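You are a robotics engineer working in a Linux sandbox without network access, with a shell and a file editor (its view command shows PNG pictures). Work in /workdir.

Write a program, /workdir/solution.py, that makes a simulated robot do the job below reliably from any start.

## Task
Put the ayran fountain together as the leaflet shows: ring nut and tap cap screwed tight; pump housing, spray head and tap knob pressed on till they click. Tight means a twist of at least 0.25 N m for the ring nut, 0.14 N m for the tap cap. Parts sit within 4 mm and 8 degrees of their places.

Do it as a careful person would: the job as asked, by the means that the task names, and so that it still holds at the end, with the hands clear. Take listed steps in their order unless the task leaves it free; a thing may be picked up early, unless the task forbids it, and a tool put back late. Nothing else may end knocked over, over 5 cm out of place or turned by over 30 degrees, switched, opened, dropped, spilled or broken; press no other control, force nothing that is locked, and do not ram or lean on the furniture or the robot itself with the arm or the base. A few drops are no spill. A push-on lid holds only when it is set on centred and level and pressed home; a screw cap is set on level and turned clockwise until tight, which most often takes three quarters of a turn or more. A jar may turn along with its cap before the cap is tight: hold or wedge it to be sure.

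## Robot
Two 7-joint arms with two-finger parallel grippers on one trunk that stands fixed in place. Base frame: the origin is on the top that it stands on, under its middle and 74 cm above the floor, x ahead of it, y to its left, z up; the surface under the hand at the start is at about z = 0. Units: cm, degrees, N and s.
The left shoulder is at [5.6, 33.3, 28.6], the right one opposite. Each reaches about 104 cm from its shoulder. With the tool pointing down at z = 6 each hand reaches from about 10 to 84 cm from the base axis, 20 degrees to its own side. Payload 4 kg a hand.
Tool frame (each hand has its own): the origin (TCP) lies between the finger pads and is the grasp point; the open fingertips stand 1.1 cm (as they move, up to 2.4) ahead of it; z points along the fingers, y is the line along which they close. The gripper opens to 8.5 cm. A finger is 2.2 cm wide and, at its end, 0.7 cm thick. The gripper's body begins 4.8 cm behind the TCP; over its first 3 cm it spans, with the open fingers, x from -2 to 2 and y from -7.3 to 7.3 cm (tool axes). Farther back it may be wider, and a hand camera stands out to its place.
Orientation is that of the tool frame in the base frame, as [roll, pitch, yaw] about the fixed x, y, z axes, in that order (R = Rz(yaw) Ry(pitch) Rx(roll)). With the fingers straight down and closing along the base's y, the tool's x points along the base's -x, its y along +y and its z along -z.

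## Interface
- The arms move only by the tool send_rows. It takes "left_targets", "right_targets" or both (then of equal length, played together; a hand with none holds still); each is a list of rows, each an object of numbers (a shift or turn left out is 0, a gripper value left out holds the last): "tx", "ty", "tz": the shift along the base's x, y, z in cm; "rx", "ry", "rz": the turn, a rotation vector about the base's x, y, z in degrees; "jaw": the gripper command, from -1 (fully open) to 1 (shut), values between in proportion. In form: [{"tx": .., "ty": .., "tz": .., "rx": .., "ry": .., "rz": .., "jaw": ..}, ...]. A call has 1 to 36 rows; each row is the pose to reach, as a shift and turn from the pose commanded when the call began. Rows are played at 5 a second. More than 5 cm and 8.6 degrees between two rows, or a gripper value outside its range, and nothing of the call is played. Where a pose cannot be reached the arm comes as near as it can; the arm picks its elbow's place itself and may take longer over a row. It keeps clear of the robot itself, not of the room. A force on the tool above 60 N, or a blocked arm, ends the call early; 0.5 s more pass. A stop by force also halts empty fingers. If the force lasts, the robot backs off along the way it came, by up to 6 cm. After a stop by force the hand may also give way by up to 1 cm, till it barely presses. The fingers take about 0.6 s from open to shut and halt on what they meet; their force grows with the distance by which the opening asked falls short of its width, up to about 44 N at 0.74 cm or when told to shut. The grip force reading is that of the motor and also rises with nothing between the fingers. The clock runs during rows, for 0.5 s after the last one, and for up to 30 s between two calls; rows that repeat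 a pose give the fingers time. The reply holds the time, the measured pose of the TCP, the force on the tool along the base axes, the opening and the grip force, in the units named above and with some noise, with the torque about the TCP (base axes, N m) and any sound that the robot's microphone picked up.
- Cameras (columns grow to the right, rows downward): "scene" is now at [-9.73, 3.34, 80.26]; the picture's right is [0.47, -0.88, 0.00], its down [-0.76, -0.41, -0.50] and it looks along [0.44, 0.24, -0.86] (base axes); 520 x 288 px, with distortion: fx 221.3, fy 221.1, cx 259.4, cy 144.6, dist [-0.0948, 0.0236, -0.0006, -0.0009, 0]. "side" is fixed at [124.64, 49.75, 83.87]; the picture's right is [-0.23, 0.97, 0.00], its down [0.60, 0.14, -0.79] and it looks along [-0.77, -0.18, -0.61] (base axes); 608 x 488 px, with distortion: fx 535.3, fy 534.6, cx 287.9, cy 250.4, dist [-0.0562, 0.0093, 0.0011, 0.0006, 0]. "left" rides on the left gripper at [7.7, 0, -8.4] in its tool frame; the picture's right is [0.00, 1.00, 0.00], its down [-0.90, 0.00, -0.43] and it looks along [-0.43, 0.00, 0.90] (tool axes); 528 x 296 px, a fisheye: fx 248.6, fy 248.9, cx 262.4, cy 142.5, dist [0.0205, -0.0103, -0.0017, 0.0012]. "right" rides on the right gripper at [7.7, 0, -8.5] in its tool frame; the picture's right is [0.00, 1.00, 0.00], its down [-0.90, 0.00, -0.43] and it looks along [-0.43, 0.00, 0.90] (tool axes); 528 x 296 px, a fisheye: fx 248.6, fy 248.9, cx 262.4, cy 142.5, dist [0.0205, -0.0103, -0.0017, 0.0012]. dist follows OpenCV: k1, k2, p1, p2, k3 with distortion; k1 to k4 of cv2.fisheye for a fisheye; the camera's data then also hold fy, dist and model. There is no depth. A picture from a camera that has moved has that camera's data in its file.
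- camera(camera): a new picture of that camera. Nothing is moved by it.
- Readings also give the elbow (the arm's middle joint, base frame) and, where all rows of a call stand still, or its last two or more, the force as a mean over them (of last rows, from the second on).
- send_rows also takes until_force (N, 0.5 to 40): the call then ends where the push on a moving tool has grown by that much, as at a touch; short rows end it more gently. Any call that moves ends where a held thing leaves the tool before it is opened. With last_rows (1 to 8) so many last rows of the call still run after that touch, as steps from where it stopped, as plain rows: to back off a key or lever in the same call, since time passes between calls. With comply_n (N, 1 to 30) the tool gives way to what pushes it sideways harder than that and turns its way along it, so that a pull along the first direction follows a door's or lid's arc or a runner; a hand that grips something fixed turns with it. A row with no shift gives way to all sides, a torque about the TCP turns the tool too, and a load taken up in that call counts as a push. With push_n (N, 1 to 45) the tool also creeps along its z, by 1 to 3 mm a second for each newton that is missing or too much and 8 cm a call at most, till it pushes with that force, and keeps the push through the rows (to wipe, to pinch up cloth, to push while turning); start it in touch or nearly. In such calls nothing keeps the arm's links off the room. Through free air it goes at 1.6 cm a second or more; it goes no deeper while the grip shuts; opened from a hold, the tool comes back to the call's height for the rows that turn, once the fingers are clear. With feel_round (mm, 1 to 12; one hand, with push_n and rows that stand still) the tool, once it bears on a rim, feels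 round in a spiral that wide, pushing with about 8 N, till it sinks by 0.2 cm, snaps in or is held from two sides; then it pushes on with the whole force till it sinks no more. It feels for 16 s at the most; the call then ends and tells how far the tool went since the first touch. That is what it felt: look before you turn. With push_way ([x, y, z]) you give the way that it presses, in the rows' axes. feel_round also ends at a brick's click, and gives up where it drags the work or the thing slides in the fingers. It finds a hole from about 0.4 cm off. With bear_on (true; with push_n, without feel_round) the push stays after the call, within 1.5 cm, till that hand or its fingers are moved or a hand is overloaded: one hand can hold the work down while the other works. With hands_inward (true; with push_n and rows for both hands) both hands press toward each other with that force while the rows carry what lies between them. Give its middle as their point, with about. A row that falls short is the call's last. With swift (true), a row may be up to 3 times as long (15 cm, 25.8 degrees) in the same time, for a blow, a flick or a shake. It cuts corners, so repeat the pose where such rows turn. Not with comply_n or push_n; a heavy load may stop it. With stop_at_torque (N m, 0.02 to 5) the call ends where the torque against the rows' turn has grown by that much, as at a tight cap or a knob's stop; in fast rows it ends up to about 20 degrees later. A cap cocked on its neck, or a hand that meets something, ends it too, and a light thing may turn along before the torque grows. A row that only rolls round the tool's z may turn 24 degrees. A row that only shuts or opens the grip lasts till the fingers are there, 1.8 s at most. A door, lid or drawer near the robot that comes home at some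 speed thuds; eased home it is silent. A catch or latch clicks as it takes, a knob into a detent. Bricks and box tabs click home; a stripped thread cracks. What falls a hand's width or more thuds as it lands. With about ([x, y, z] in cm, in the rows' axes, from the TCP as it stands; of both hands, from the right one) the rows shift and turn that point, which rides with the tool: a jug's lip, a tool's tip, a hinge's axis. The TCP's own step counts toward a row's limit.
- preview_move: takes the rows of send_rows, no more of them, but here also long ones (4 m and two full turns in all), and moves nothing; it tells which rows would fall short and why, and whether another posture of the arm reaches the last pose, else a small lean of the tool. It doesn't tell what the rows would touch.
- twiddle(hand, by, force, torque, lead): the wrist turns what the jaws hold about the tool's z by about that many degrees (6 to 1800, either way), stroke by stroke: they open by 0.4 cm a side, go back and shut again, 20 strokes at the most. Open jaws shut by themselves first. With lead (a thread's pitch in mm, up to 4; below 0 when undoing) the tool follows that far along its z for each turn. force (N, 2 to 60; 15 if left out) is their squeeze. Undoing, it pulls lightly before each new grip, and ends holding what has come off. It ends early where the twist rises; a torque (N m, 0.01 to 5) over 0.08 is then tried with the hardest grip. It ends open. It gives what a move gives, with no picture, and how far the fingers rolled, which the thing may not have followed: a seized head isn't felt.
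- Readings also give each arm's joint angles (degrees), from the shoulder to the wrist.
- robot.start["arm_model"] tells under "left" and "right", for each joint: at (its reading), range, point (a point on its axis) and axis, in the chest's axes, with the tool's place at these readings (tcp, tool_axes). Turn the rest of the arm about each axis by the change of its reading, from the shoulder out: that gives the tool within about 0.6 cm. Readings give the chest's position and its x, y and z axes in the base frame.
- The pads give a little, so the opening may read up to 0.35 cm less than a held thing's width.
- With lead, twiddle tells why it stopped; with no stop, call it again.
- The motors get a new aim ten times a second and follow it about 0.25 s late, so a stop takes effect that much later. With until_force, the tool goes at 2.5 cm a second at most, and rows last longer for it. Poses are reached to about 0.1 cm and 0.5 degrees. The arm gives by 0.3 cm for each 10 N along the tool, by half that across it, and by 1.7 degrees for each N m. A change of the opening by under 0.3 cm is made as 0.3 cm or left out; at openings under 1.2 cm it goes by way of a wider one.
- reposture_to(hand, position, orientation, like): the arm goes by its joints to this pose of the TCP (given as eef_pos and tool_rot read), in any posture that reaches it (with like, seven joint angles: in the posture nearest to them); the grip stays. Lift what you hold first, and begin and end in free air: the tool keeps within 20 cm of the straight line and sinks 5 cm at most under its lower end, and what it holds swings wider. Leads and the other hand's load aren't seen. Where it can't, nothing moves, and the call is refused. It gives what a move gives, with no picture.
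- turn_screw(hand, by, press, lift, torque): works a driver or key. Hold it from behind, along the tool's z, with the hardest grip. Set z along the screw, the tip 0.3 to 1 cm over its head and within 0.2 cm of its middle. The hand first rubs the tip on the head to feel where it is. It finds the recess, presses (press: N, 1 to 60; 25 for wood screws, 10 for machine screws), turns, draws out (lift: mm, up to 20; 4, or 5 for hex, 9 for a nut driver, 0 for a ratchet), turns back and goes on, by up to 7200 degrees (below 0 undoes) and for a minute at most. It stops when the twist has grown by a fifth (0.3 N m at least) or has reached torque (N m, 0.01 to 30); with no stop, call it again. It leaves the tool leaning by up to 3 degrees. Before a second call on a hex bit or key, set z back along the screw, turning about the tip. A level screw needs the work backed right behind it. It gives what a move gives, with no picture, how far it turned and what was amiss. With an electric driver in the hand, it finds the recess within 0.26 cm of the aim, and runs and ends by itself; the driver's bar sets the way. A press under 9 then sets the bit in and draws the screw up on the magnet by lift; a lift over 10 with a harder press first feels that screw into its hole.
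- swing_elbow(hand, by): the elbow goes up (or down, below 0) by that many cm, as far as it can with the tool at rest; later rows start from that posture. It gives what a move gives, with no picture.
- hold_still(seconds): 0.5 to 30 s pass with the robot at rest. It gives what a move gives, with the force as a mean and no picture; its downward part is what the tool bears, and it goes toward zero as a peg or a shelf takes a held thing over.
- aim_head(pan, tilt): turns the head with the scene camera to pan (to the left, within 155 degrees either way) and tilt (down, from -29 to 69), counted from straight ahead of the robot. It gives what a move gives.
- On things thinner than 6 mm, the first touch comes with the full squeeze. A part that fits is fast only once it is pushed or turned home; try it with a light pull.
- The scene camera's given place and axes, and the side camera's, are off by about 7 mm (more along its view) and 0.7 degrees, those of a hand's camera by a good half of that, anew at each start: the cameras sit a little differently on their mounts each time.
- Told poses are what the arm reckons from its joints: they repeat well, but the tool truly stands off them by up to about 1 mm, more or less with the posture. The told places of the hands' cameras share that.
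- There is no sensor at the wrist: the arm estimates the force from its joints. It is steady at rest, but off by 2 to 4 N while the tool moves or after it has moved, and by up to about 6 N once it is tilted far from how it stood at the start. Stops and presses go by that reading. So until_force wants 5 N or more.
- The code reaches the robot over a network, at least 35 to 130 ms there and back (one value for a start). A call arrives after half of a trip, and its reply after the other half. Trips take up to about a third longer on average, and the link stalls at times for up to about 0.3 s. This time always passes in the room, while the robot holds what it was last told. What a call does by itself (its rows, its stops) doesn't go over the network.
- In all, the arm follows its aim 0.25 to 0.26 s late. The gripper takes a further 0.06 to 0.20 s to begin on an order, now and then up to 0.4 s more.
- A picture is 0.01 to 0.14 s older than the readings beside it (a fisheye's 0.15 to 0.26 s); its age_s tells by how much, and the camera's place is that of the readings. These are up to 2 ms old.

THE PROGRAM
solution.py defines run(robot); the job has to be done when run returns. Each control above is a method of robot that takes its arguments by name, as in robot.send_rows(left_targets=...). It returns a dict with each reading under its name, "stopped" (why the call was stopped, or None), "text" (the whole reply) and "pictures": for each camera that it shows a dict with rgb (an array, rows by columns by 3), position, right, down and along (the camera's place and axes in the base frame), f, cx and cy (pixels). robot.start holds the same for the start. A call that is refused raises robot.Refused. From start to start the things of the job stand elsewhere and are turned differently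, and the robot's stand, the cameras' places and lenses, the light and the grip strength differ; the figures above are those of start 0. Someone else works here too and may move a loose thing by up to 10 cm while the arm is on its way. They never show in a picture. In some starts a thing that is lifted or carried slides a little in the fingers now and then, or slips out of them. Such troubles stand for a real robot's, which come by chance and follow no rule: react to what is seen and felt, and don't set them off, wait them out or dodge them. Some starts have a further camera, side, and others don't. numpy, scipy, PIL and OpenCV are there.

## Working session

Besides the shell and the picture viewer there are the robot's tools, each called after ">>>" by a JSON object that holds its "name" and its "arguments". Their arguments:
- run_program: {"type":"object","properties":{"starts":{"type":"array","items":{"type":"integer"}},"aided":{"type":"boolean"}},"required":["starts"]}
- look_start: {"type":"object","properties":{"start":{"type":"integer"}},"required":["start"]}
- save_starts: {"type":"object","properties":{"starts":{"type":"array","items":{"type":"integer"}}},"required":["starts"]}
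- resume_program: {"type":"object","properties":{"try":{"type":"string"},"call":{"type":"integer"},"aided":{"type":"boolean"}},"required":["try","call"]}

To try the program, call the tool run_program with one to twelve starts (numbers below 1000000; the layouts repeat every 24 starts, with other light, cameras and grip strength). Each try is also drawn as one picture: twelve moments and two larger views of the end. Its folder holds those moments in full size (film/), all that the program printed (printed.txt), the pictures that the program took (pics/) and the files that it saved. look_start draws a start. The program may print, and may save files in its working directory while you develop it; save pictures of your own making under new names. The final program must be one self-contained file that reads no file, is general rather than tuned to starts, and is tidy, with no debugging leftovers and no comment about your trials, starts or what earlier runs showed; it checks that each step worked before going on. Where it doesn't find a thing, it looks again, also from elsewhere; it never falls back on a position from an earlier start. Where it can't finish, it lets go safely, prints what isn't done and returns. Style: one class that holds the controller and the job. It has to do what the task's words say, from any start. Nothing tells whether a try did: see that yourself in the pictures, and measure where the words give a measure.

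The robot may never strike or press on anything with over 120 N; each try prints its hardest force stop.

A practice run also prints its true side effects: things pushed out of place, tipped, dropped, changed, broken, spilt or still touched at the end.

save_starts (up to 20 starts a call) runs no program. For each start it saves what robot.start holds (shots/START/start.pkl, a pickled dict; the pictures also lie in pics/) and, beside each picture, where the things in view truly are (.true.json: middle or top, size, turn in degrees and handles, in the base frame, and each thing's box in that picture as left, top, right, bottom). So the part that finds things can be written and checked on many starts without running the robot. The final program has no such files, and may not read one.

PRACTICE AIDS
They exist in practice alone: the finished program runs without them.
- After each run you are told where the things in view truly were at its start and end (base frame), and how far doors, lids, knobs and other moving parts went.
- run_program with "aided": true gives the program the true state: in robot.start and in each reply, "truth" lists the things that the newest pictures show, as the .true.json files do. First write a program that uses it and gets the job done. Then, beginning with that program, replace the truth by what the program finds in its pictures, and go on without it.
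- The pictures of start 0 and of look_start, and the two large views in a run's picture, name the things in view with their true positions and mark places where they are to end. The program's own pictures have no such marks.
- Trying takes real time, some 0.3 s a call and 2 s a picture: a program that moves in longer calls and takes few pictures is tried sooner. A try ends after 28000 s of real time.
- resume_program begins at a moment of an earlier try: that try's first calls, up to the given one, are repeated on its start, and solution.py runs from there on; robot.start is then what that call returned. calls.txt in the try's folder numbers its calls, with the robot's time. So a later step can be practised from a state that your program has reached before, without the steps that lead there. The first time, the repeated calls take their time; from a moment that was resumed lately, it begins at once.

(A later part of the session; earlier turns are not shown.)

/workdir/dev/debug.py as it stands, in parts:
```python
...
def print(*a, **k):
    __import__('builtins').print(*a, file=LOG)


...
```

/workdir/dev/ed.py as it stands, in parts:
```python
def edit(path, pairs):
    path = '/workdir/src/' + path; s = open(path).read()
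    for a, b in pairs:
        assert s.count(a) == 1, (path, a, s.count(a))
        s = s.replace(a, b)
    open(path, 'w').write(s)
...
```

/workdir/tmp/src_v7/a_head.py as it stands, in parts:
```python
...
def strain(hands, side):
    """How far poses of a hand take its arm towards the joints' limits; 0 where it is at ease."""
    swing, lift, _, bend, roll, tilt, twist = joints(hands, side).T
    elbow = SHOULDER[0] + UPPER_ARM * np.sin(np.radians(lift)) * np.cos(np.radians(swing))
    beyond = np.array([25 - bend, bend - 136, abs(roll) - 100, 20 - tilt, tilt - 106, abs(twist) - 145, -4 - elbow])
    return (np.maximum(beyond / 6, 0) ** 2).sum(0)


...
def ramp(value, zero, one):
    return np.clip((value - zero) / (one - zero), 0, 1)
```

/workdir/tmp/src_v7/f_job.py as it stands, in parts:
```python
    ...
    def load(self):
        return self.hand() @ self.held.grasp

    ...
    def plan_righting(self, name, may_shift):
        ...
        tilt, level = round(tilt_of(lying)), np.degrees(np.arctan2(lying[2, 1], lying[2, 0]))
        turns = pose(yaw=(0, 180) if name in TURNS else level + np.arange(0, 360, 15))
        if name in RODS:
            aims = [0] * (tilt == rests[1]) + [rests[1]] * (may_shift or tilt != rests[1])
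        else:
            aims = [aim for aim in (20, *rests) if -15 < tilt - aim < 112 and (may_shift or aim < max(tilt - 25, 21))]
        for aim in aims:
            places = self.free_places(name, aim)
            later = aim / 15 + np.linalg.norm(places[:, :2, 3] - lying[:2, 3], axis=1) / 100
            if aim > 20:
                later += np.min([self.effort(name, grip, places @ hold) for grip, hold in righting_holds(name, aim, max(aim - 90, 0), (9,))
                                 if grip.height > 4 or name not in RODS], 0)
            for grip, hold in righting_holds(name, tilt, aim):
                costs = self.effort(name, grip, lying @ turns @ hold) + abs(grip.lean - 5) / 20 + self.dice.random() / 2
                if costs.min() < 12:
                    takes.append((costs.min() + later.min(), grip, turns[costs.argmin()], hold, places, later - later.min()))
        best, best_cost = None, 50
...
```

```bash
cd /workdir && cat dev/debug.py; cat dev/f.sh; cat dev/ed.py; ls; ls runs 2>/dev/null | tail -20; ls tries 2>/dev/null | tail -20
```

```text
import pickle, time, traceback
np.set_printoptions(suppress=True, linewidth=200)
NAMES = {'fountain': 'ayran fountain', 'tray': 'drip tray', 'grid': 'drip grid', 'gasket': 'basin gasket', 'basin': 'copper basin', 'impeller': 'impeller', 'riser': 'riser tube', 'dish': 'froth dish', 'piston': 'tap piston', 'nut': 'ring nut', 'housing': 'pump housing', 'head': 'spray head', 'cap': 'tap cap', 'knob': 'tap knob', 'block': 'drying block'}


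LOG = open('log.txt', 'w', buffering=1)


def print(*a, **k):
    __import__('builtins').print(*a, file=LOG)


class Debug(FountainJob):
    def __init__(self, robot):
        super().__init__(robot)
        self.truth, self.count, self.calls, self.stage, self.inhand = {}, 0, 0, 'survey', None
        self.learn(robot.start)

    def learn(self, r):
        t = r.get('truth')
        for x in (t['things'] if isinstance(t, dict) else t or []):
            old = self.truth.get(x['name'])
            short = [k for k, v in NAMES.items() if v == x['name']]
            if old and short and np.linalg.norm(np.subtract(old['centre'], x['centre'])) > 0.4 and short[0] != self.stage:
                print(f'[{self.calls}] MOVED', x['name'], old['centre'], x['centre'], x['tilt'])
            self.truth[x['name']] = x

    def true(self, n):
        t = self.truth.get(NAMES[n])
        if t is None: return None
        f = t['yaw'] - 90
        return np.array([*t['centre'][:2], t['foot_top_z'][0]]) - heading(f) * {'fountain': 4.5, 'basin': 2.7}.get(n, 0), t['yaw'] - 90, t['tilt']

    def err(self, n, F):
        t = self.true(n)
        if t is None: return ''
        if tilt_of(F) > 10: return f"lying {tilt_of(F):.0f}/{t[2]} off {(middle_of(n, F) - t[0])[:2].round(2)}"
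        return f"err {(F[:3, 3] - t[0]).round(2)}" + (f" yaw {(angles(F)[0] - t[1] + 90) % 180 - 90:.1f}" if n in TURNS else '') + (f' tilt {t[2]}' if t[2] else '')

    def call(self, control, **a):
        self.calls += 1
        r = getattr(self.robot, control)(**a)
        self.learn(r)
        if (r['stopped'] and 'as much as was asked' not in r['stopped']) or r.get('heard'):
            print(f'[{self.calls}] {control} stopped:', r['stopped'], '| heard', r.get('heard'))
        for l in r['text'].split('\n'):
            if 'reach' in l or 'short' in l: print(f'[{self.calls}]   >', l)
        robot, self.robot = self.robot, SimpleNamespace(**{control: lambda **k: r})
        try: return super().call(control, **a)
        finally: self.robot = robot

    def view_of(self, picture, hand, width):
        self.count += 1
        p = dict(picture); p.update(tcp=self.now['left_eef_pos'], rpy=self.now['left_tool_rot'], width=width, q=self.now['left_joint angles'],
                                    truth=dict(self.truth), mount=self.mount, things=dict(self.things), held=self.held and (self.held.name, self.held.grasp, self.held.origin), placed=list(self.placed), table=self.table, homes=self.homes)
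        pickle.dump(p, open(f'p{self.count:03d}_{self.stage}.pkl', 'wb'))
        v = super().view_of(picture, hand, width); v.number = self.count
        return v

    def fit_part(self, name):
        if name in getattr(self, 'skip', ()): return
        self.stage = name
        print(f'[{self.calls}] ==== {name} t={self.now["clock"]}')
        return super().fit_part(name)

    def say(self, words):
        self.look()
        print(f'[{self.calls}] SAY', words, '| widths', self.now['left_width'], self.now['right_width'], 'hand', self.here().round(1), 'true', self.true(self.stage) if self.stage in NAMES else '')

    def find(self, names, views):
        r = super().find(names, views)
        for n in names:
            print(f'[{self.calls}] found', n, *((self.things[n][:2, 3].round(1), self.err(n, self.things[n])) if n in self.things else ('NOT',)))
        return r

    def note(self, what, *w):
        head = f'[{self.calls}] {what}'
        if what == 'calibrated': print(head, round(w[0], 2), self.err('fountain', self.things['fountain']), self.mount[:3, 3].round(2), angles(self.mount).round(2))
        elif what == 'sighted': print(head, w[0], f'p{self.count} sup {w[2]:.2f} shift', w[3], self.err(w[0], w[1]))
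        elif what in ('gripped', 'lifted', 'hover'):
            t = self.true(w[0])
            self.look(); t = self.true(w[0])
            belief = self.held.grasp[:3, 3].round(2) if self.held else ''
            print(head, w[0], f'p{self.count} w {self.now["left_width"]} stance', self.here().round(1), 'belief', belief, *(('true', into_frame(self.hand(), t[0]).round(2), 'tilt', t[2]) if t else ()),
                  *(('to seat', (t[0] - w[1][:3, 3]).round(2), 'to axis', (t[0] - self.true('fountain')[0])[:2].round(2)) if t and what == 'hover' else ()), 'F', self.now['left_contact_force'])
        elif what == 'inspected':
            t = self.truth.get(NAMES[w[0]]); print(head, w[0], f'p{self.count} support {w[2]:.2f} tilt {tilt_of(w[1]):.0f} at', (w[1][:3, 3] if tilt_of(w[1]) < 1 else middle_of(w[0], w[1]) * [1, 1, 0]).round(2), *(('true', t['centre'], t['tilt']) if t else ()))
        elif what == 'set': print(head, w[0], round(w[1], 2), 'true', self.true(w[0]))
        else: print(head, *w)


def run(robot):
    job = Debug(robot)
    if 'STATE' in globals():
        d = pickle.loads(STATE); job.things, job.mount, job.table, job.placed = d['things'], d['mount'], d['table'], d['placed']
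        job.hindmost = min(f[0, 3] for f in job.things.values()); job.survey = lambda: None; job.homes = d['homes']
        if d['held']: job.held = SimpleNamespace(name=d['held'][0], grip=GRIPS[d['held'][0]], grasp=d['held'][1], origin=d['held'][2], goals={'left': d['held'][2] @ np.linalg.inv(d['held'][1])})
        for n in list(STEPS):
            if n not in DO: job.skip = getattr(job, 'skip', ()) + (n,)
    try: job.run()
    except Exception:
        print(traceback.format_exc()[-700:]); job.look()
    print('END', job.now['clock'], job.calls, job.placed)
    f = job.true('fountain')
    if f:
        for n in STEPS:
            t = job.true(n)
            if t: print('  final', n, into_frame(pose(f[0], f[1]), t[0]).round(2), 'tilt', t[2], *((round(t[1] - f[1], 1),) if n in TURNS else ()))
awk -v a=$2 -v b=$3 '{ if (match($0,/^\[[0-9]+\]/)) n=substr($0,2,RLENGTH-2)+0; if (n>=a && n<=b) print }' /workdir/runs/$1/log.txt | grep -v -E "${4:-travel|  lie|cand|sighted|lifted|plan |pressed}" | sed -E 's/  */ /g; s/the commanded pose is now the measured one//; s/stance \[[^]]*\]//; s/ F \[.*//; s/array//; s/stopped in row [0-9]+ //; s/\[ /[/g' | cut -c1-170
def edit(path, pairs):
    path = '/workdir/src/' + path; s = open(path).read()
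    for a, b in pairs:
        assert s.count(a) == 1, (path, a, s.count(a))
        s = s.replace(a, b)
    open(path, 'w').write(s)
def between(path, a, b, new):
    path = '/workdir/src/' + path; s = open(path).read(); i = s.index(a); k = s.index(b, i) if b else len(s)
    open(path, 'w').write(s[:i] + new + s[k:])
__pycache__
dev
pics
runs
shots
solution.py
src
start0
tmp
035_start281
035_start282
035_start283
035_start284
036_start263
036_start281
036_start283
036_start284
037_start285
037_start286
037_start287
037_start288
038_start289
038_start290
038_start291
038_start292
039_start293
039_start294
039_start295
039_start296
```

```bash
cd /workdir && grep -n -E "SAY|  >|stopped" runs/039_start294/log.txt | cut -c1-260 | tail -40
```

```text
99:[91] send_rows stopped: stopped in row 2 (left hand): it sank and bears again, or is held from two sides; the commanded pose is now the measured one | heard None
171:[216] twiddle stopped: the twist at the wrist rose to the torque asked for | heard None
205:[276] send_rows stopped: stopped in row 8 (left hand): the force on the tool changed by as much as was asked; the commanded pose now lies on the row's line, as far along as the tool got | heard snap
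369:[588]   > left hand out of reach, approached as far as the arm can: row 6 (row 6: joint 6 at its end (1 is at the shoulder); short by 0.5 cm and 1.0 degrees)
370:[588] SAY head: the left hand did not get where it was sent
371:[590]   > left hand out of reach, approached as far as the arm can: row 1 (row 1: joint 6 at its end (1 is at the shoulder); short by 0.7 cm and 0.0 degrees)
372:[590] SAY head: the left hand did not get where it was sent
374:[592]   > left hand out of reach, approached as far as the arm can: row 1 (row 1: joint 6 at its end (1 is at the shoulder); short by 0.7 cm and 0.0 degrees)
375:[592] SAY the left hand did not get where it was sent
376:[594]   > left hand out of reach, approached as far as the arm can: row 1 (row 1: joint 6 at its end (1 is at the shoulder); short by 0.7 cm and 0.0 degrees)
377:[594] SAY the left hand did not get where it was sent
404:[648]   > left hand out of reach, approached as far as the arm can: row 5 (row 5: the arm would meet the robot's body; short by 1.2 cm and 8.0 degrees)
405:[648] SAY head: the left hand did not get where it was sent
408:[649]   > left hand out of reach, approached as far as the arm can: row 2 (row 2: joint 6, 7 at its end (1 is at the shoulder); short by 2.0 cm and 0.0 degrees)
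409:[649] SAY head: the left hand did not get where it was sent
412:[650]   > left hand out of reach, approached as far as the arm can: row 1 (row 1: joint 6, 7 at its end (1 is at the shoulder); short by 3.9 cm and 2.0 degrees)
413:[650] SAY piston: the left hand did not get where it was sent
415:[651]   > left hand out of reach, approached as far as the arm can: row 1 (row 1: joint 6, 7 at its end (1 is at the shoulder); short by 3.8 cm and 2.0 degrees)
416:[651] SAY piston: the left hand did not get where it was sent
```

```bash
cd /workdir && sed -n 355,420p runs/039_start294/log.txt | cut -c1-220; sed -n '585,592p;645,651p' runs/039_start294/calls.txt | cut -c1-300
```

```text
[558] sighted basin p149 sup 0.72 shift [-0.03 -0.01] err [ 0.04 -0.02  0.  ] yaw 0.3
[560] set dish 23.39 true (array([26.4,  2.8, 23.3]), -126.0, 0)
[562] travel left [  26.4    2.8   31.6 -315.     0.     0. ] cost 45 gap 1.0
[564] pressed dish 7 0.03  1.96
[565] travel left [  26.4    2.8   35.1 -315.     0.     0. ] cost 14 gap 1.5
[567] sighted dish p150 sup 0.89 shift [ 0.07 -0.  ] err [ 0.05  0.02 -0.05]
[567] plan head [111393.9     53.       8.9     50.8      1.2] [  0. -40.   0.]
[567] travel left [   8.7   46.5    7.6 -118.4  -40.     0. ] cost 63 gap 3.5
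[572] sighted head p151 sup 0.91 shift [-0.07 -0.17] err [ 0.04 -0.15  0.  ]
[576] sighted head p152 sup 0.75 shift [-0.03 -0.02] err [ 0.   -0.17  0.  ]
[577] gripped head p153 w 3.92 stance [   6.9   43.1    3.1 -118.2  -39.9   -0.3] belief [-0.83 -0.02 -3.34] true [-0.95 -0.03 -3.23] tilt 0 F [-1.8, -0.7, 1.1]
[579] lifted head p154 w 3.92 stance [   6.9   43.1    6.1 -118.2  -39.9   -0.3] belief [-0.83 -0.02 -3.34] true [-0.92  0.06 -3.24] tilt 0 F [-1.6, -1.3, -1.9]
RECOVERED head (array([ 7.8, 44.7,  6.9]), 27.0, 0)
[587] travel left [   6.1   41.8   30.  -180.     0.     0. ] cost 111158 gap -4.0
[588]   > left hand out of reach, approached as far as the arm can: row 6 (row 6: joint 6 at its end (1 is at the shoulder); short by 0.5 cm and 1.0 degrees)
[588] SAY head: the left hand did not get where it was sent
[590]   > left hand out of reach, approached as far as the arm can: row 1 (row 1: joint 6 at its end (1 is at the shoulder); short by 0.7 cm and 0.0 degrees)
[590] SAY head: the left hand did not get where it was sent
FAILED head (array([-2.8, 38.2, -0.7]), 29.0, 56)
[592]   > left hand out of reach, approached as far as the arm can: row 1 (row 1: joint 6 at its end (1 is at the shoulder); short by 0.7 cm and 0.0 degrees)
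[592] SAY the left hand did not get where it was sent
[594]   > left hand out of reach, approached as far as the arm can: row 1 (row 1: joint 6 at its end (1 is at the shoulder); short by 0.7 cm and 0.0 degrees)
[594] SAY the left hand did not get where it was sent
[594] ==== head t=1315.5
[594] travel left [  26.4    2.8   36.  -180.     0.     0. ] cost 177 gap 5.6
[598] sighted basin p156 sup 0.73 shift [-0.06 -0.  ] err [ 0.01 -0.01  0.  ] yaw -0.2
[598] travel left [ 35.  76.  36. -90.   0.   0.] cost 58 gap 6.0
[603] travel left [ 35.  48.  36. -90.   0.   0.] cost 19 gap 19.1
[605] travel left [ 35.  22.  36. -90.   0.   0.] cost 18 gap 16.2
[609] travel left [ 35. -10.  36. -90.   0.   0.] cost 22 gap 7.3
[613] travel left [  35.   -8.   36. -270.    0.    0.] cost 23 gap 10.4
[618] travel left [  35.   18.   36. -270.    0.    0.] cost 18 gap 6.7
[620] travel left [  35.   44.   36. -270.    0.    0.] cost 18 gap 15.5
[624] travel left [  35.   62.   36. -270.    0.    0.] cost 13 gap 18.0
[628]       lie [(0, 1.4, 0.61, 23), (180, 1.3, 0.48, 12), (90, 2.0, 0.34, -7), (90, 2.0, 0.33, -10)]
[628]    cand head [41.2 49.6] 0.31 0.61
[628]       lie [(90, 2.0, 0.37, -3), (0, 1.4, 0.29, -12), (90, 2.0, 0.32, -14), (180, 1.4, 0.23, -27)]
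[628]    cand head [-2.8 38. ] 0.22 0.37
[628] travel left [ 40.9  49.6  10.7 -90.    0.    0. ] cost 29 gap 7.8
[633] travel left [  40.9   49.6   10.7 -180.     0.     0. ] cost 12 gap 7.6
[637] travel left [  40.9   49.6   10.7 -270.     0.     0. ] cost 12 gap 7.8
[641]       lie [(180, 1.4, 0.33, -28), (0, 1.4, 0.29, -34), (168, 1.1, 0.39, -38), (170, 1.0, 0.37, -56)]
[641] inspected head p167 support 0.33 tilt 180 at [40.93 49.64  0.  ] true [-2.8, 38.2, 1.8] 56
[641]       lie [(90, 2.0, 0.16, -27), (0, 1.4, 0.12, -30), (90, 2.0, 0.18, -36), (180, 1.4, 0.12, -47)]
[641]    cand head [21.6 17.2] 0.13 0.16
[641]       lie [(0, 1.4, 0.13, -26), (90, 2.0, 0.12, -28), (180, 1.4, 0.13, -42), (90, 2.0, 0.11, -45)]
[641]    cand head [18.4 17.2] 0.12 0.13
[641] travel left [   3.7   49.6   26.  -120.     0.     0. ] cost 34 gap 4.8
[646] travel left [  -8.3   28.8   26.  -300.     0.     0. ] cost 374 gap 2.6
[648]   > left hand out of reach, approached as far as the arm can: row 5 (row 5: the arm would meet the robot's body; short by 1.2 cm and 8.0 degrees)
[648] SAY head: the left hand did not get where it was sent
[648] ==== head t=1431.8
[648] travel left [  26.4    2.8   36.  -180.     0.     0. ] cost 52596 gap -3.2
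[649]   > left hand out of reach, approached as far as the arm can: row 2 (row 2: joint 6, 7 at its end (1 is at the shoulder); short by 2.0 cm and 0.0 degrees)
[649] SAY head: the left hand did not get where it was sent
FAILED fit head (array([-2.8, 38.2, -0.7]), 29.0, 56)
[649] travel left [   7.4   25.2   36.  -270.     0.     0. ] cost 80 gap 0.4
[650]   > left hand out of reach, approached as far as the arm can: row 1 (row 1: joint 6, 7 at its end (1 is at the shoulder); short by 3.9 cm and 2.0 degrees)
[650] SAY piston: the left hand did not get where it was sent
[650] travel left [   7.4   25.2   36.  -270.     0.     0. ] cost 80 gap 0.4
[651]   > left hand out of reach, approached as far as the arm can: row 1 (row 1: joint 6, 7 at its end (1 is at the shoulder); short by 3.8 cm and 2.0 degrees)
[651] SAY piston: the left hand did not get where it was sent
FAILED piston (array([ 7.3, 19.1,  0.5]), -11.0, 0)
END 1438.5 651
585 1293.5 s hold_still
586 1295.1 s send_rows
587 1297.7 s send_rows
588 1309.1 s send_rows
589 1310.5 s send_rows
590 1311.2 s send_rows
591 1312.6 s send_rows
592 1313.4 s send_rows
645 1425.4 s send_rows
646 1425.5 s camera
647 1430.2 s send_rows
648 1431.8 s send_rows
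649 1435.4 s send_rows
650 1437.0 s send_rows
651 1438.5 s send_rows
```

```bash
cd /workdir && grep -l "did not get where" runs/*/log.txt | tr '\n' ' '; echo; grep -h "out of reach" runs/0[23]*/log.txt | sed -E 's/^\[[0-9]+\] +> //; s/row [0-9]+//g; s/short by.*//' | sort | uniq -c | sort -rn | head; python - <<'E'
import pickle
s=pickle.load(open('shots/0/start.pkl','rb')) if __import__('os').path.exists('shots/0/start.pkl') else None
print(s and [ (j['range']) for j in s['arm_model']['left']['joints']] if s and 'joints' in s['arm_model']['left'] else s['arm_model']['left'])
E
cat dev/dry.py | head -80
```

```text
runs/028_start253/log.txt runs/029_start251/log.txt runs/029_start254/log.txt runs/029_start255/log.txt runs/029_start260/log.txt runs/033_start255/log.txt runs/033_start256/log.txt runs/033_start257/log.txt runs/033_start260/log.txt runs/034_start257/log.txt runs/034_start262/log.txt runs/036_start263/log.txt runs/038_start289/log.txt runs/039_start294/log.txt 
      8 left hand out of reach, approached as far as the arm can:  (: the arm would meet the other arm; 
      6 left hand out of reach, approached as far as the arm can:  (: joint 6 at its end (1 is at the shoulder); 
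      4 left hand out of reach, approached as far as the arm can:  (: joint 6, 7 at its end (1 is at the shoulder); 
      4 left hand out of reach, approached as far as the arm can:  (: joint 4 at its end (1 is at the shoulder); 
      3 left hand out of reach, approached as far as the arm can:  (: joint 1 at its end (1 is at the shoulder); 
      2 left hand out of reach, approached as far as the arm can:  (: the arm would meet the robot's body; 
{'at': [-52.86, 5.62, 21.75, 97.37, -2.12, 77.31, -105.15], 'range': [[-175.0, 175.0], [-126.0, 126.0], [-175.0, 175.0], [2.0, 145.0], [-175.0, 175.0], [-117.0, 117.0], [-175.0, 175.0]], 'point': [[6.0, 33.0, -12.83], [5.57, 33.32, 0.0], [6.31, 35.35, 20.94], [8.17, 36.83, 41.85], [14.06, 56.3, 37.29], [16.75, 66.28, 34.98], [16.77, 66.31, 18.24]], 'axis': [[0.0, 0.0, -1.0], [-0.7971, 0.6038, 0.0], [0.0592, 0.0781, 0.9952], [-0.963, 0.2669, 0.0363], [0.253, 0.9426, -0.2179], [-0.9658, 0.2593, 0.0002], [0.0003, 0.0018, -1.0]], 'slides': [False, False, False, False, False, False, False], 'tcp': [16.78, 66.33, 4.03], 'tool_axes': [[-1.0, -0.0021, -0.0003], [-0.0021, 1.0, 0.0018], [0.0003, 0.0018, -1.0]]}
from off import *
import json, warnings
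class Kin:
    class Refused(Exception): pass
    def __init__(s, st):
        s.H={h:pose(st[h+'_eef_pos'],*st[h+'_tool_rot'][::-1])@pose(pitch=180) for h in SIDES}; s.w={'left':8.5,'right':8.5}; s.t=0; s.n=0; s.grip=0; s.start=s.r()
    def r(s,**k):
        o={'stopped':None,'clock':s.t}
        for h,H in s.H.items():
            o[h+'_eef_pos']=H[:3,3].tolist(); o[h+'_tool_rot']=angles(H@pose(pitch=180))[::-1].tolist(); o[h+'_width']=s.w[h]; o[h+'_joint angles']=joints(H,h).tolist()
        s.n+=1
        return {**o,**k}
    def send_rows(s,about=(0,0,0),**k):
        piv=s.H['right'][:3,3]+about
        for h in SIDES:
            rows=k.get(h+'_targets')
            if not rows: continue
            assert len(rows)<=36
            H0=s.H[h]; prev=H0
            for r in rows:
                H=H0.copy(); R=Rotation.from_rotvec([r.get(a,0) for a in('rx','ry','rz')],degrees=True).as_matrix(); H[:3,:3]=R@H0[:3,:3]
                p=piv if np.any(about) else H0[:3,3]
                H[:3,3]=p+R@(H0[:3,3]-p)+[r.get(a,0) for a in('tx','ty','tz')]
                assert np.linalg.norm((H-prev)[:3,3])<5 and np.degrees(Rotation.from_matrix(H[:3,:3]@prev[:3,:3].T).magnitude())<8.6
                prev=H
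                if 'jaw' in r: s.w[h]=(1-r['jaw'])*4.25 or s.grip
            s.H[h]=prev; s.t+=0.2*len(rows)+.5
        return s.r(heard='snap')
    def twiddle(s,**k): return s.r(stopped='torque asked for')
class Dry(FountainJob):
    def look(s): return None
    def fountain_stays(s,v): return True
    def line_up(s,v): pass
    def say(s,w): raise Exception(w)
    def note(s,what,*w):
        if what=='travel' and (w[-1]<1.0 or w[3]>150): print('   ',s.stage,what,*w)
        if what=='handier' and w[1]>2: print('   ',what,*w)
        if what=='plan' and (w[1].min()>dict(gasket=23,nut=4,cap=4,grid=4).get(w[0],3) or s.verbose): print('   ',what,*w)
    def sighted(s,name,frame,views,**k):
        if not len(views): print('   no views',name)
        return frame
    def learn_table_colour(s,v): s.nv=len(v)
    def calibrate(s,v): s.nc=len(v); return 1
    def settle(s,n,f,v): return f,float(abs(angles(f)[0]-angles(s.things[n])[0])<1)
    def best_views(s,*a): return []
    def find(s,names,views):
        for n in names:
            for m in ([n,'riser','piston'] if n=='block' else [n]): s.things[m]=true_pose(s.T,m)
        return []
    def follow(s,frames,side='left',width=None,touch=None):
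        st=strain(frames,side).max()
        if st>3: print('   ',s.stage,'strain',side,round(st,1),joints(frames[strain(frames,side).argmax()],side).round())
        return super().follow(frames,side,width,touch)
    def fit_part(s,name):
        s.stage=name; s.robot.grip=GRIPS[name].width; super().fit_part(name)
    def press(s,name): s.robot.grip=0; super().press(name)
for k in (map(int,sys.argv[1:]) if sys.argv[1:] else range(24)):
    T={}
    for f in glob.glob(f'/workdir/shots/{k}/pics/*.true.json'):
        for t in json.load(open(f))['things']: T[t['name']]=t
    rb=Kin(pickle.load(open(f'/workdir/shots/{k}/start.pkl','rb'))); j=Dry(rb); j.T=T; j.stage='survey'; j.limit=3; j.verbose=len(sys.argv)==2
    print('layout',k); t=time.time(); j.run(); print('  time',round(rb.t),'calls',rb.n,'cpu',round(time.time()-t),'views',j.nv,j.nc)
```

```bash
cd /workdir && for r in 033_start255 033_start256 033_start257 033_start260 034_start257 034_start262 036_start263 038_start289; do echo "== $r"; grep -B3 -m2 "did not get where" runs/$r/log.txt | cut -c1-200 | head -9; done
```

```text
== 033_start255
[2432] travel left [ -5.2  79.1  21.4 -90.    0.    0. ] cost 55 gap 4.0
[2437] travel left [  -5.2   79.1   21.4 -180.     0.     0. ] cost 13 gap 4.0
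[2438] send_rows stopped: stopped in row 14 (left hand): the arm was blocked; the commanded pose is now the measured one | heard None
[2438] SAY piston the left hand did not get where it was sent
--
[2450] travel left [ -8.   38.7  21.4 -90.    0.    0. ] cost 79 gap 1.0
[2453] travel left [-8.  38.7 21.4 90.   0.   0. ] cost 61 gap 1.0
[2454] send_rows stopped: stopped in row 12 (left hand): the force on the tool passed its limit at 67 N (the readings are from after the stop); the commanded pose is now the measured one | heard None
[2454] SAY piston the left hand did not get where it was sent
== 033_start256
[255]    cand housing [52.4 77.2] 0.21 0.28
[255] travel left [ -0.3  54.9  14.2 -90.    0.    0. ] cost 72 gap 2.1
[257] send_rows stopped: stopped in row 15 (left hand): the force on the tool passed its limit at 100 N (the readings are from after the stop); the commanded pose is now the measured one | heard None
[257] SAY housing the left hand did not get where it was sent
--
[269]    cand housing [26.4 41.2] 0.12 0.2
[269] travel left [ 35.  76.  36. -90.   0.   0.] cost 61 gap 2.2
[271]   > left hand out of reach, approached as far as the arm can: row 7 (row 7: joint 1 at its end (1 is at the shoulder); short by 0.8 cm and 2.0 degrees)
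[271] SAY housing the left hand did not get where it was sent
== 033_start257
[236]    cand housing [59.2 19.6] 0.2 0.53
[236] travel left [ -5.1  56.4  13.4 -90.    0.    0. ] cost 56 gap 3.0
[238] send_rows stopped: stopped in row 13 (left hand): the force on the tool passed its limit at 77 N (the readings are from after the stop); the commanded pose is now the measured one | heard None
[238] SAY housing the left hand did not get where it was sent
--
[321] SAY housing the housing is nowhere to be seen
[321] travel left [ -5.1  50.4  36.  -90.    0.    0. ] cost 1593 gap 3.2
[322]   > left hand out of reach, approached as far as the arm can: row 13 (row 13: the arm would meet the robot's body; short by 2.2 cm and 1.0 degrees)
[322] SAY housing the left hand did not get where it was sent
== 033_start260
[311]    cand housing [43.2 79.2] 0.2 0.29
[311] travel left [ -7.   56.7  13.4 -90.    0.    0. ] cost 58 gap 3.0
[313] send_rows stopped: stopped in row 9 (left hand): the force on the tool passed its limit at 60 N (the readings are from after the stop); the commanded pose is now the measured one | heard None
[313] SAY housing the left hand did not get where it was sent
--
[326] SAY housing row 1 steps farther than a row can; nothing moved
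[328] travel left [ -6.7  42.5  36.  -90.    0.    0. ] cost 10 gap 4.3
[330] travel left [-6.7 54.5 36.  90.   0.   0. ] cost 26 gap 6.5
[331] SAY housing the left hand did not get where it was sent
== 034_start257
[868]    cand riser [58.4 33.6] 0.05 0.63
[868] travel left [ 54.5  25.3  10.6 -90.    0.    0. ] cost 813 gap -0.5
[870] send_rows stopped: stopped in row 10 (left hand): the force on the tool passed its limit at 92 N (the readings are from after the stop); the commanded pose is now the measured one | heard None
[870] SAY riser: the left hand did not get where it was sent
== 034_start262
[569] travel left [  19.7   37.2   10.  -188.8    7.1    0. ] cost 5679 gap -1.5
[570] send_rows stopped: stopped in row 16 (left hand): the force on the tool passed its limit at 60 N (the readings are from after the stop); the commanded pose is now the measured one | heard None
[570]   > left hand out of reach, approached as far as the arm can: row 16 (row 16: joint 4 at its end (1 is at the shoulder); short by 0.4 cm and 1.0 degrees)
[570] SAY riser: the left hand did not get where it was sent
== 036_start263
[341] righting riser 94 94 cost 146.3 [141.8] [ 25.  42.   3. 170.   9.   0.] [  40.   54.    3. -210.    9.    0.]
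[341] travel left [  23.7   42.2    8.7 -190.5    9.     0. ] cost 1218 gap -1.1
[342]   > left hand out of reach, approached as far as the arm can: row 15 (row 15: joint 4 at its end (1 is at the shoulder); short by 3.2 cm and 0.0 degrees)
[342] SAY riser: the left hand did not get where it was sent
--
[368] righting riser 94 94 cost 138.2 [133.3] [ 25.  42.   3. 168.   9.   0.] [  40.   54.    3. -210.    9.    0.]
[368] travel left [  23.9   42.3    8.7 -191.9    9.     0. ] cost 1296 gap -1.2
[369]   > left hand out of reach, approached as far as the arm can: row 14 (row 14: joint 4 at its end (1 is at the shoulder); short by 2.9 cm and 0.0 degrees)
[369] SAY riser: the left hand did not get where it was sent
== 038_start289
[318] SAY riser: row 1 steps farther than a row can; nothing moved
FAILED fit riser (array([36.3, 45.4, -1. ]), 6.0, 111)
[320]   > left hand out of reach, approached as far as the arm can: row 2 (row 2: joint 6 at its end (1 is at the shoulder); short by 1.0 cm and 0.0 degrees)
[320] SAY the left hand did not get where it was sent
[322]   > left hand out of reach, approached as far as the arm can: row 1 (row 1: joint 6 at its end (1 is at the shoulder); short by 0.5 cm and 1.0 degrees)
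[322] SAY the left hand did not get where it was sent
```

```bash
cd /workdir/dev && python - <<'E'
from ed import *
edit('a_head.py', [("beyond = np.array([25 - bend,", "beyond = np.array([abs(swing) - 115, 25 - bend,")])
edit('f_job.py', [("later = aim / 15 + np.linalg.norm(places[:, :2, 3] - lying[:2, 3], axis=1) / 100",
 "later = aim / 15 + np.linalg.norm(places[:, :2, 3] - lying[:2, 3], axis=1) / 100 + ramp(places[:, 0, 3], 35, 50)")])
E
./mk.sh && time python dry.py 2>&1 | tail -90
```

```text
1511 solution.py
    plan impeller [200.    9.4  19.3   8.4  21.3] [  0. -12.   0.]
    housing travel left [  26.4    2.8   23.9 -240.     0.     0. ] cost 43 gap 0.7
The fountain is put together.
  time 598 calls 265 cpu 11 views 8 6
layout 7
    plan impeller [5.4 9.3 6.8 6.7 9.6] [0. 0. 0.]
    housing travel left [  23.1   27.4   23.9 -210.     0.     0. ] cost 39 gap 0.7
The fountain is put together.
  time 564 calls 252 cpu 11 views 8 6
layout 8
    plan impeller [5.1 9.3 6.8 6.7 9.6] [0. 0. 0.]
    housing travel left [  26.1   27.2   23.9 -195.     0.     0. ] cost 39 gap 0.7
The fountain is put together.
  time 568 calls 255 cpu 11 views 8 6
layout 9
    plan impeller [5.1 9.3 6.7 6.6 9.5] [0. 0. 0.]
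    housing travel left [  30.5   26.8   23.9 -195.     0.     0. ] cost 39 gap 0.7
The fountain is put together.
  time 563 calls 251 cpu 11 views 8 6
layout 10
    plan impeller [5.2 9.4 6.7 6.8 9.6] [0. 0. 0.]
    housing travel left [  29.8   29.1   23.9 -180.     0.     0. ] cost 39 gap 0.7
The fountain is put together.
  time 552 calls 247 cpu 11 views 8 6
layout 11
    handier [3 3 0] 4.3 2.9
    plan impeller [5.2 9.3 6.8 6.6 9.6] [0. 0. 0.]
    housing travel left [  23.6   26.2   23.9 -210.     0.     0. ] cost 39 gap 0.7
The fountain is put together.
  time 596 calls 264 cpu 12 views 8 6
layout 12
    plan impeller [5.1 9.3 6.8 6.6 9.5] [0. 0. 0.]
    housing travel left [  26.2   29.5   23.9 -195.     0.     0. ] cost 39 gap 0.7
The fountain is put together.
  time 560 calls 250 cpu 12 views 8 6
layout 13
    plan impeller [5.1 9.3 6.8 6.6 9.6] [0. 0. 0.]
    housing travel left [  24.9   27.3   23.9 -195.     0.     0. ] cost 39 gap 0.7
The fountain is put together.
  time 563 calls 251 cpu 12 views 8 6
layout 14
    plan impeller [5.1 9.3 6.8 6.6 9.5] [0. 0. 0.]
    housing travel left [  26.9   26.7   23.9 -195.     0.     0. ] cost 39 gap 0.7
The fountain is put together.
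  time 570 calls 254 cpu 12 views 8 6
layout 15
    plan impeller [5.1 9.3 6.7 6.6 9.5] [0. 0. 0.]
    housing travel left [  26.6   23.1   23.9 -210.     0.     0. ] cost 39 gap 0.7
The fountain is put together.
  time 563 calls 251 cpu 11 views 8 6
layout 16
    plan impeller [5.1 9.3 6.7 6.6 9.5] [0. 0. 0.]
    housing travel left [  28.1   24.9   23.9 -195.     0.     0. ] cost 39 gap 0.7
The fountain is put together.
  time 567 calls 252 cpu 10 views 8 6
layout 17
    plan impeller [5.1 9.3 6.7 6.7 9.5] [0. 0. 0.]
    housing travel left [  34.1   24.8   23.9 -195.     0.     0. ] cost 39 gap 0.7
The fountain is put together.
  time 564 calls 252 cpu 9 views 8 6
layout 18
    plan impeller [5.1 9.3 6.7 6.6 9.5] [0. 0. 0.]
    housing travel left [  31.7   24.8   23.9 -210.     0.     0. ] cost 39 gap 0.7
The fountain is put together.
  time 562 calls 251 cpu 10 views 8 6
layout 19
    plan impeller [5.1 9.3 6.7 6.7 9.5] [0. 0. 0.]
    housing travel left [  28.5   27.3   23.9 -195.     0.     0. ] cost 39 gap 0.7
The fountain is put together.
  time 566 calls 252 cpu 12 views 8 6
layout 20
    plan impeller [5.1 9.3 6.7 6.6 9.5] [0. 0. 0.]
    housing travel left [  28.2   26.4   23.9 -195.     0.     0. ] cost 39 gap 0.7
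The fountain is put together.
  time 564 calls 251 cpu 11 views 8 6
layout 21
    plan impeller [5.1 9.3 6.7 6.7 9.5] [0. 0. 0.]
    housing travel left [  31.2   26.4   23.9 -195.     0.     0. ] cost 39 gap 0.7
The fountain is put together.
  time 551 calls 248 cpu 12 views 8 6
layout 22
    plan impeller [5.1 9.3 6.7 6.7 9.5] [0. 0. 0.]
    housing travel left [  27.    27.2   23.9 -195.     0.     0. ] cost 39 gap 0.7
The fountain is put together.
  time 564 calls 251 cpu 13 views 8 6
layout 23
    plan impeller [5.1 9.3 6.7 6.6 9.5] [0. 0. 0.]
    housing travel left [  31.2   27.4   23.9 -195.     0.     0. ] cost 39 gap 0.7
The fountain is put together.
  time 560 calls 250 cpu 13 views 8 6
real	4m31.693s
user	4m31.141s
sys	0m0.249s
```

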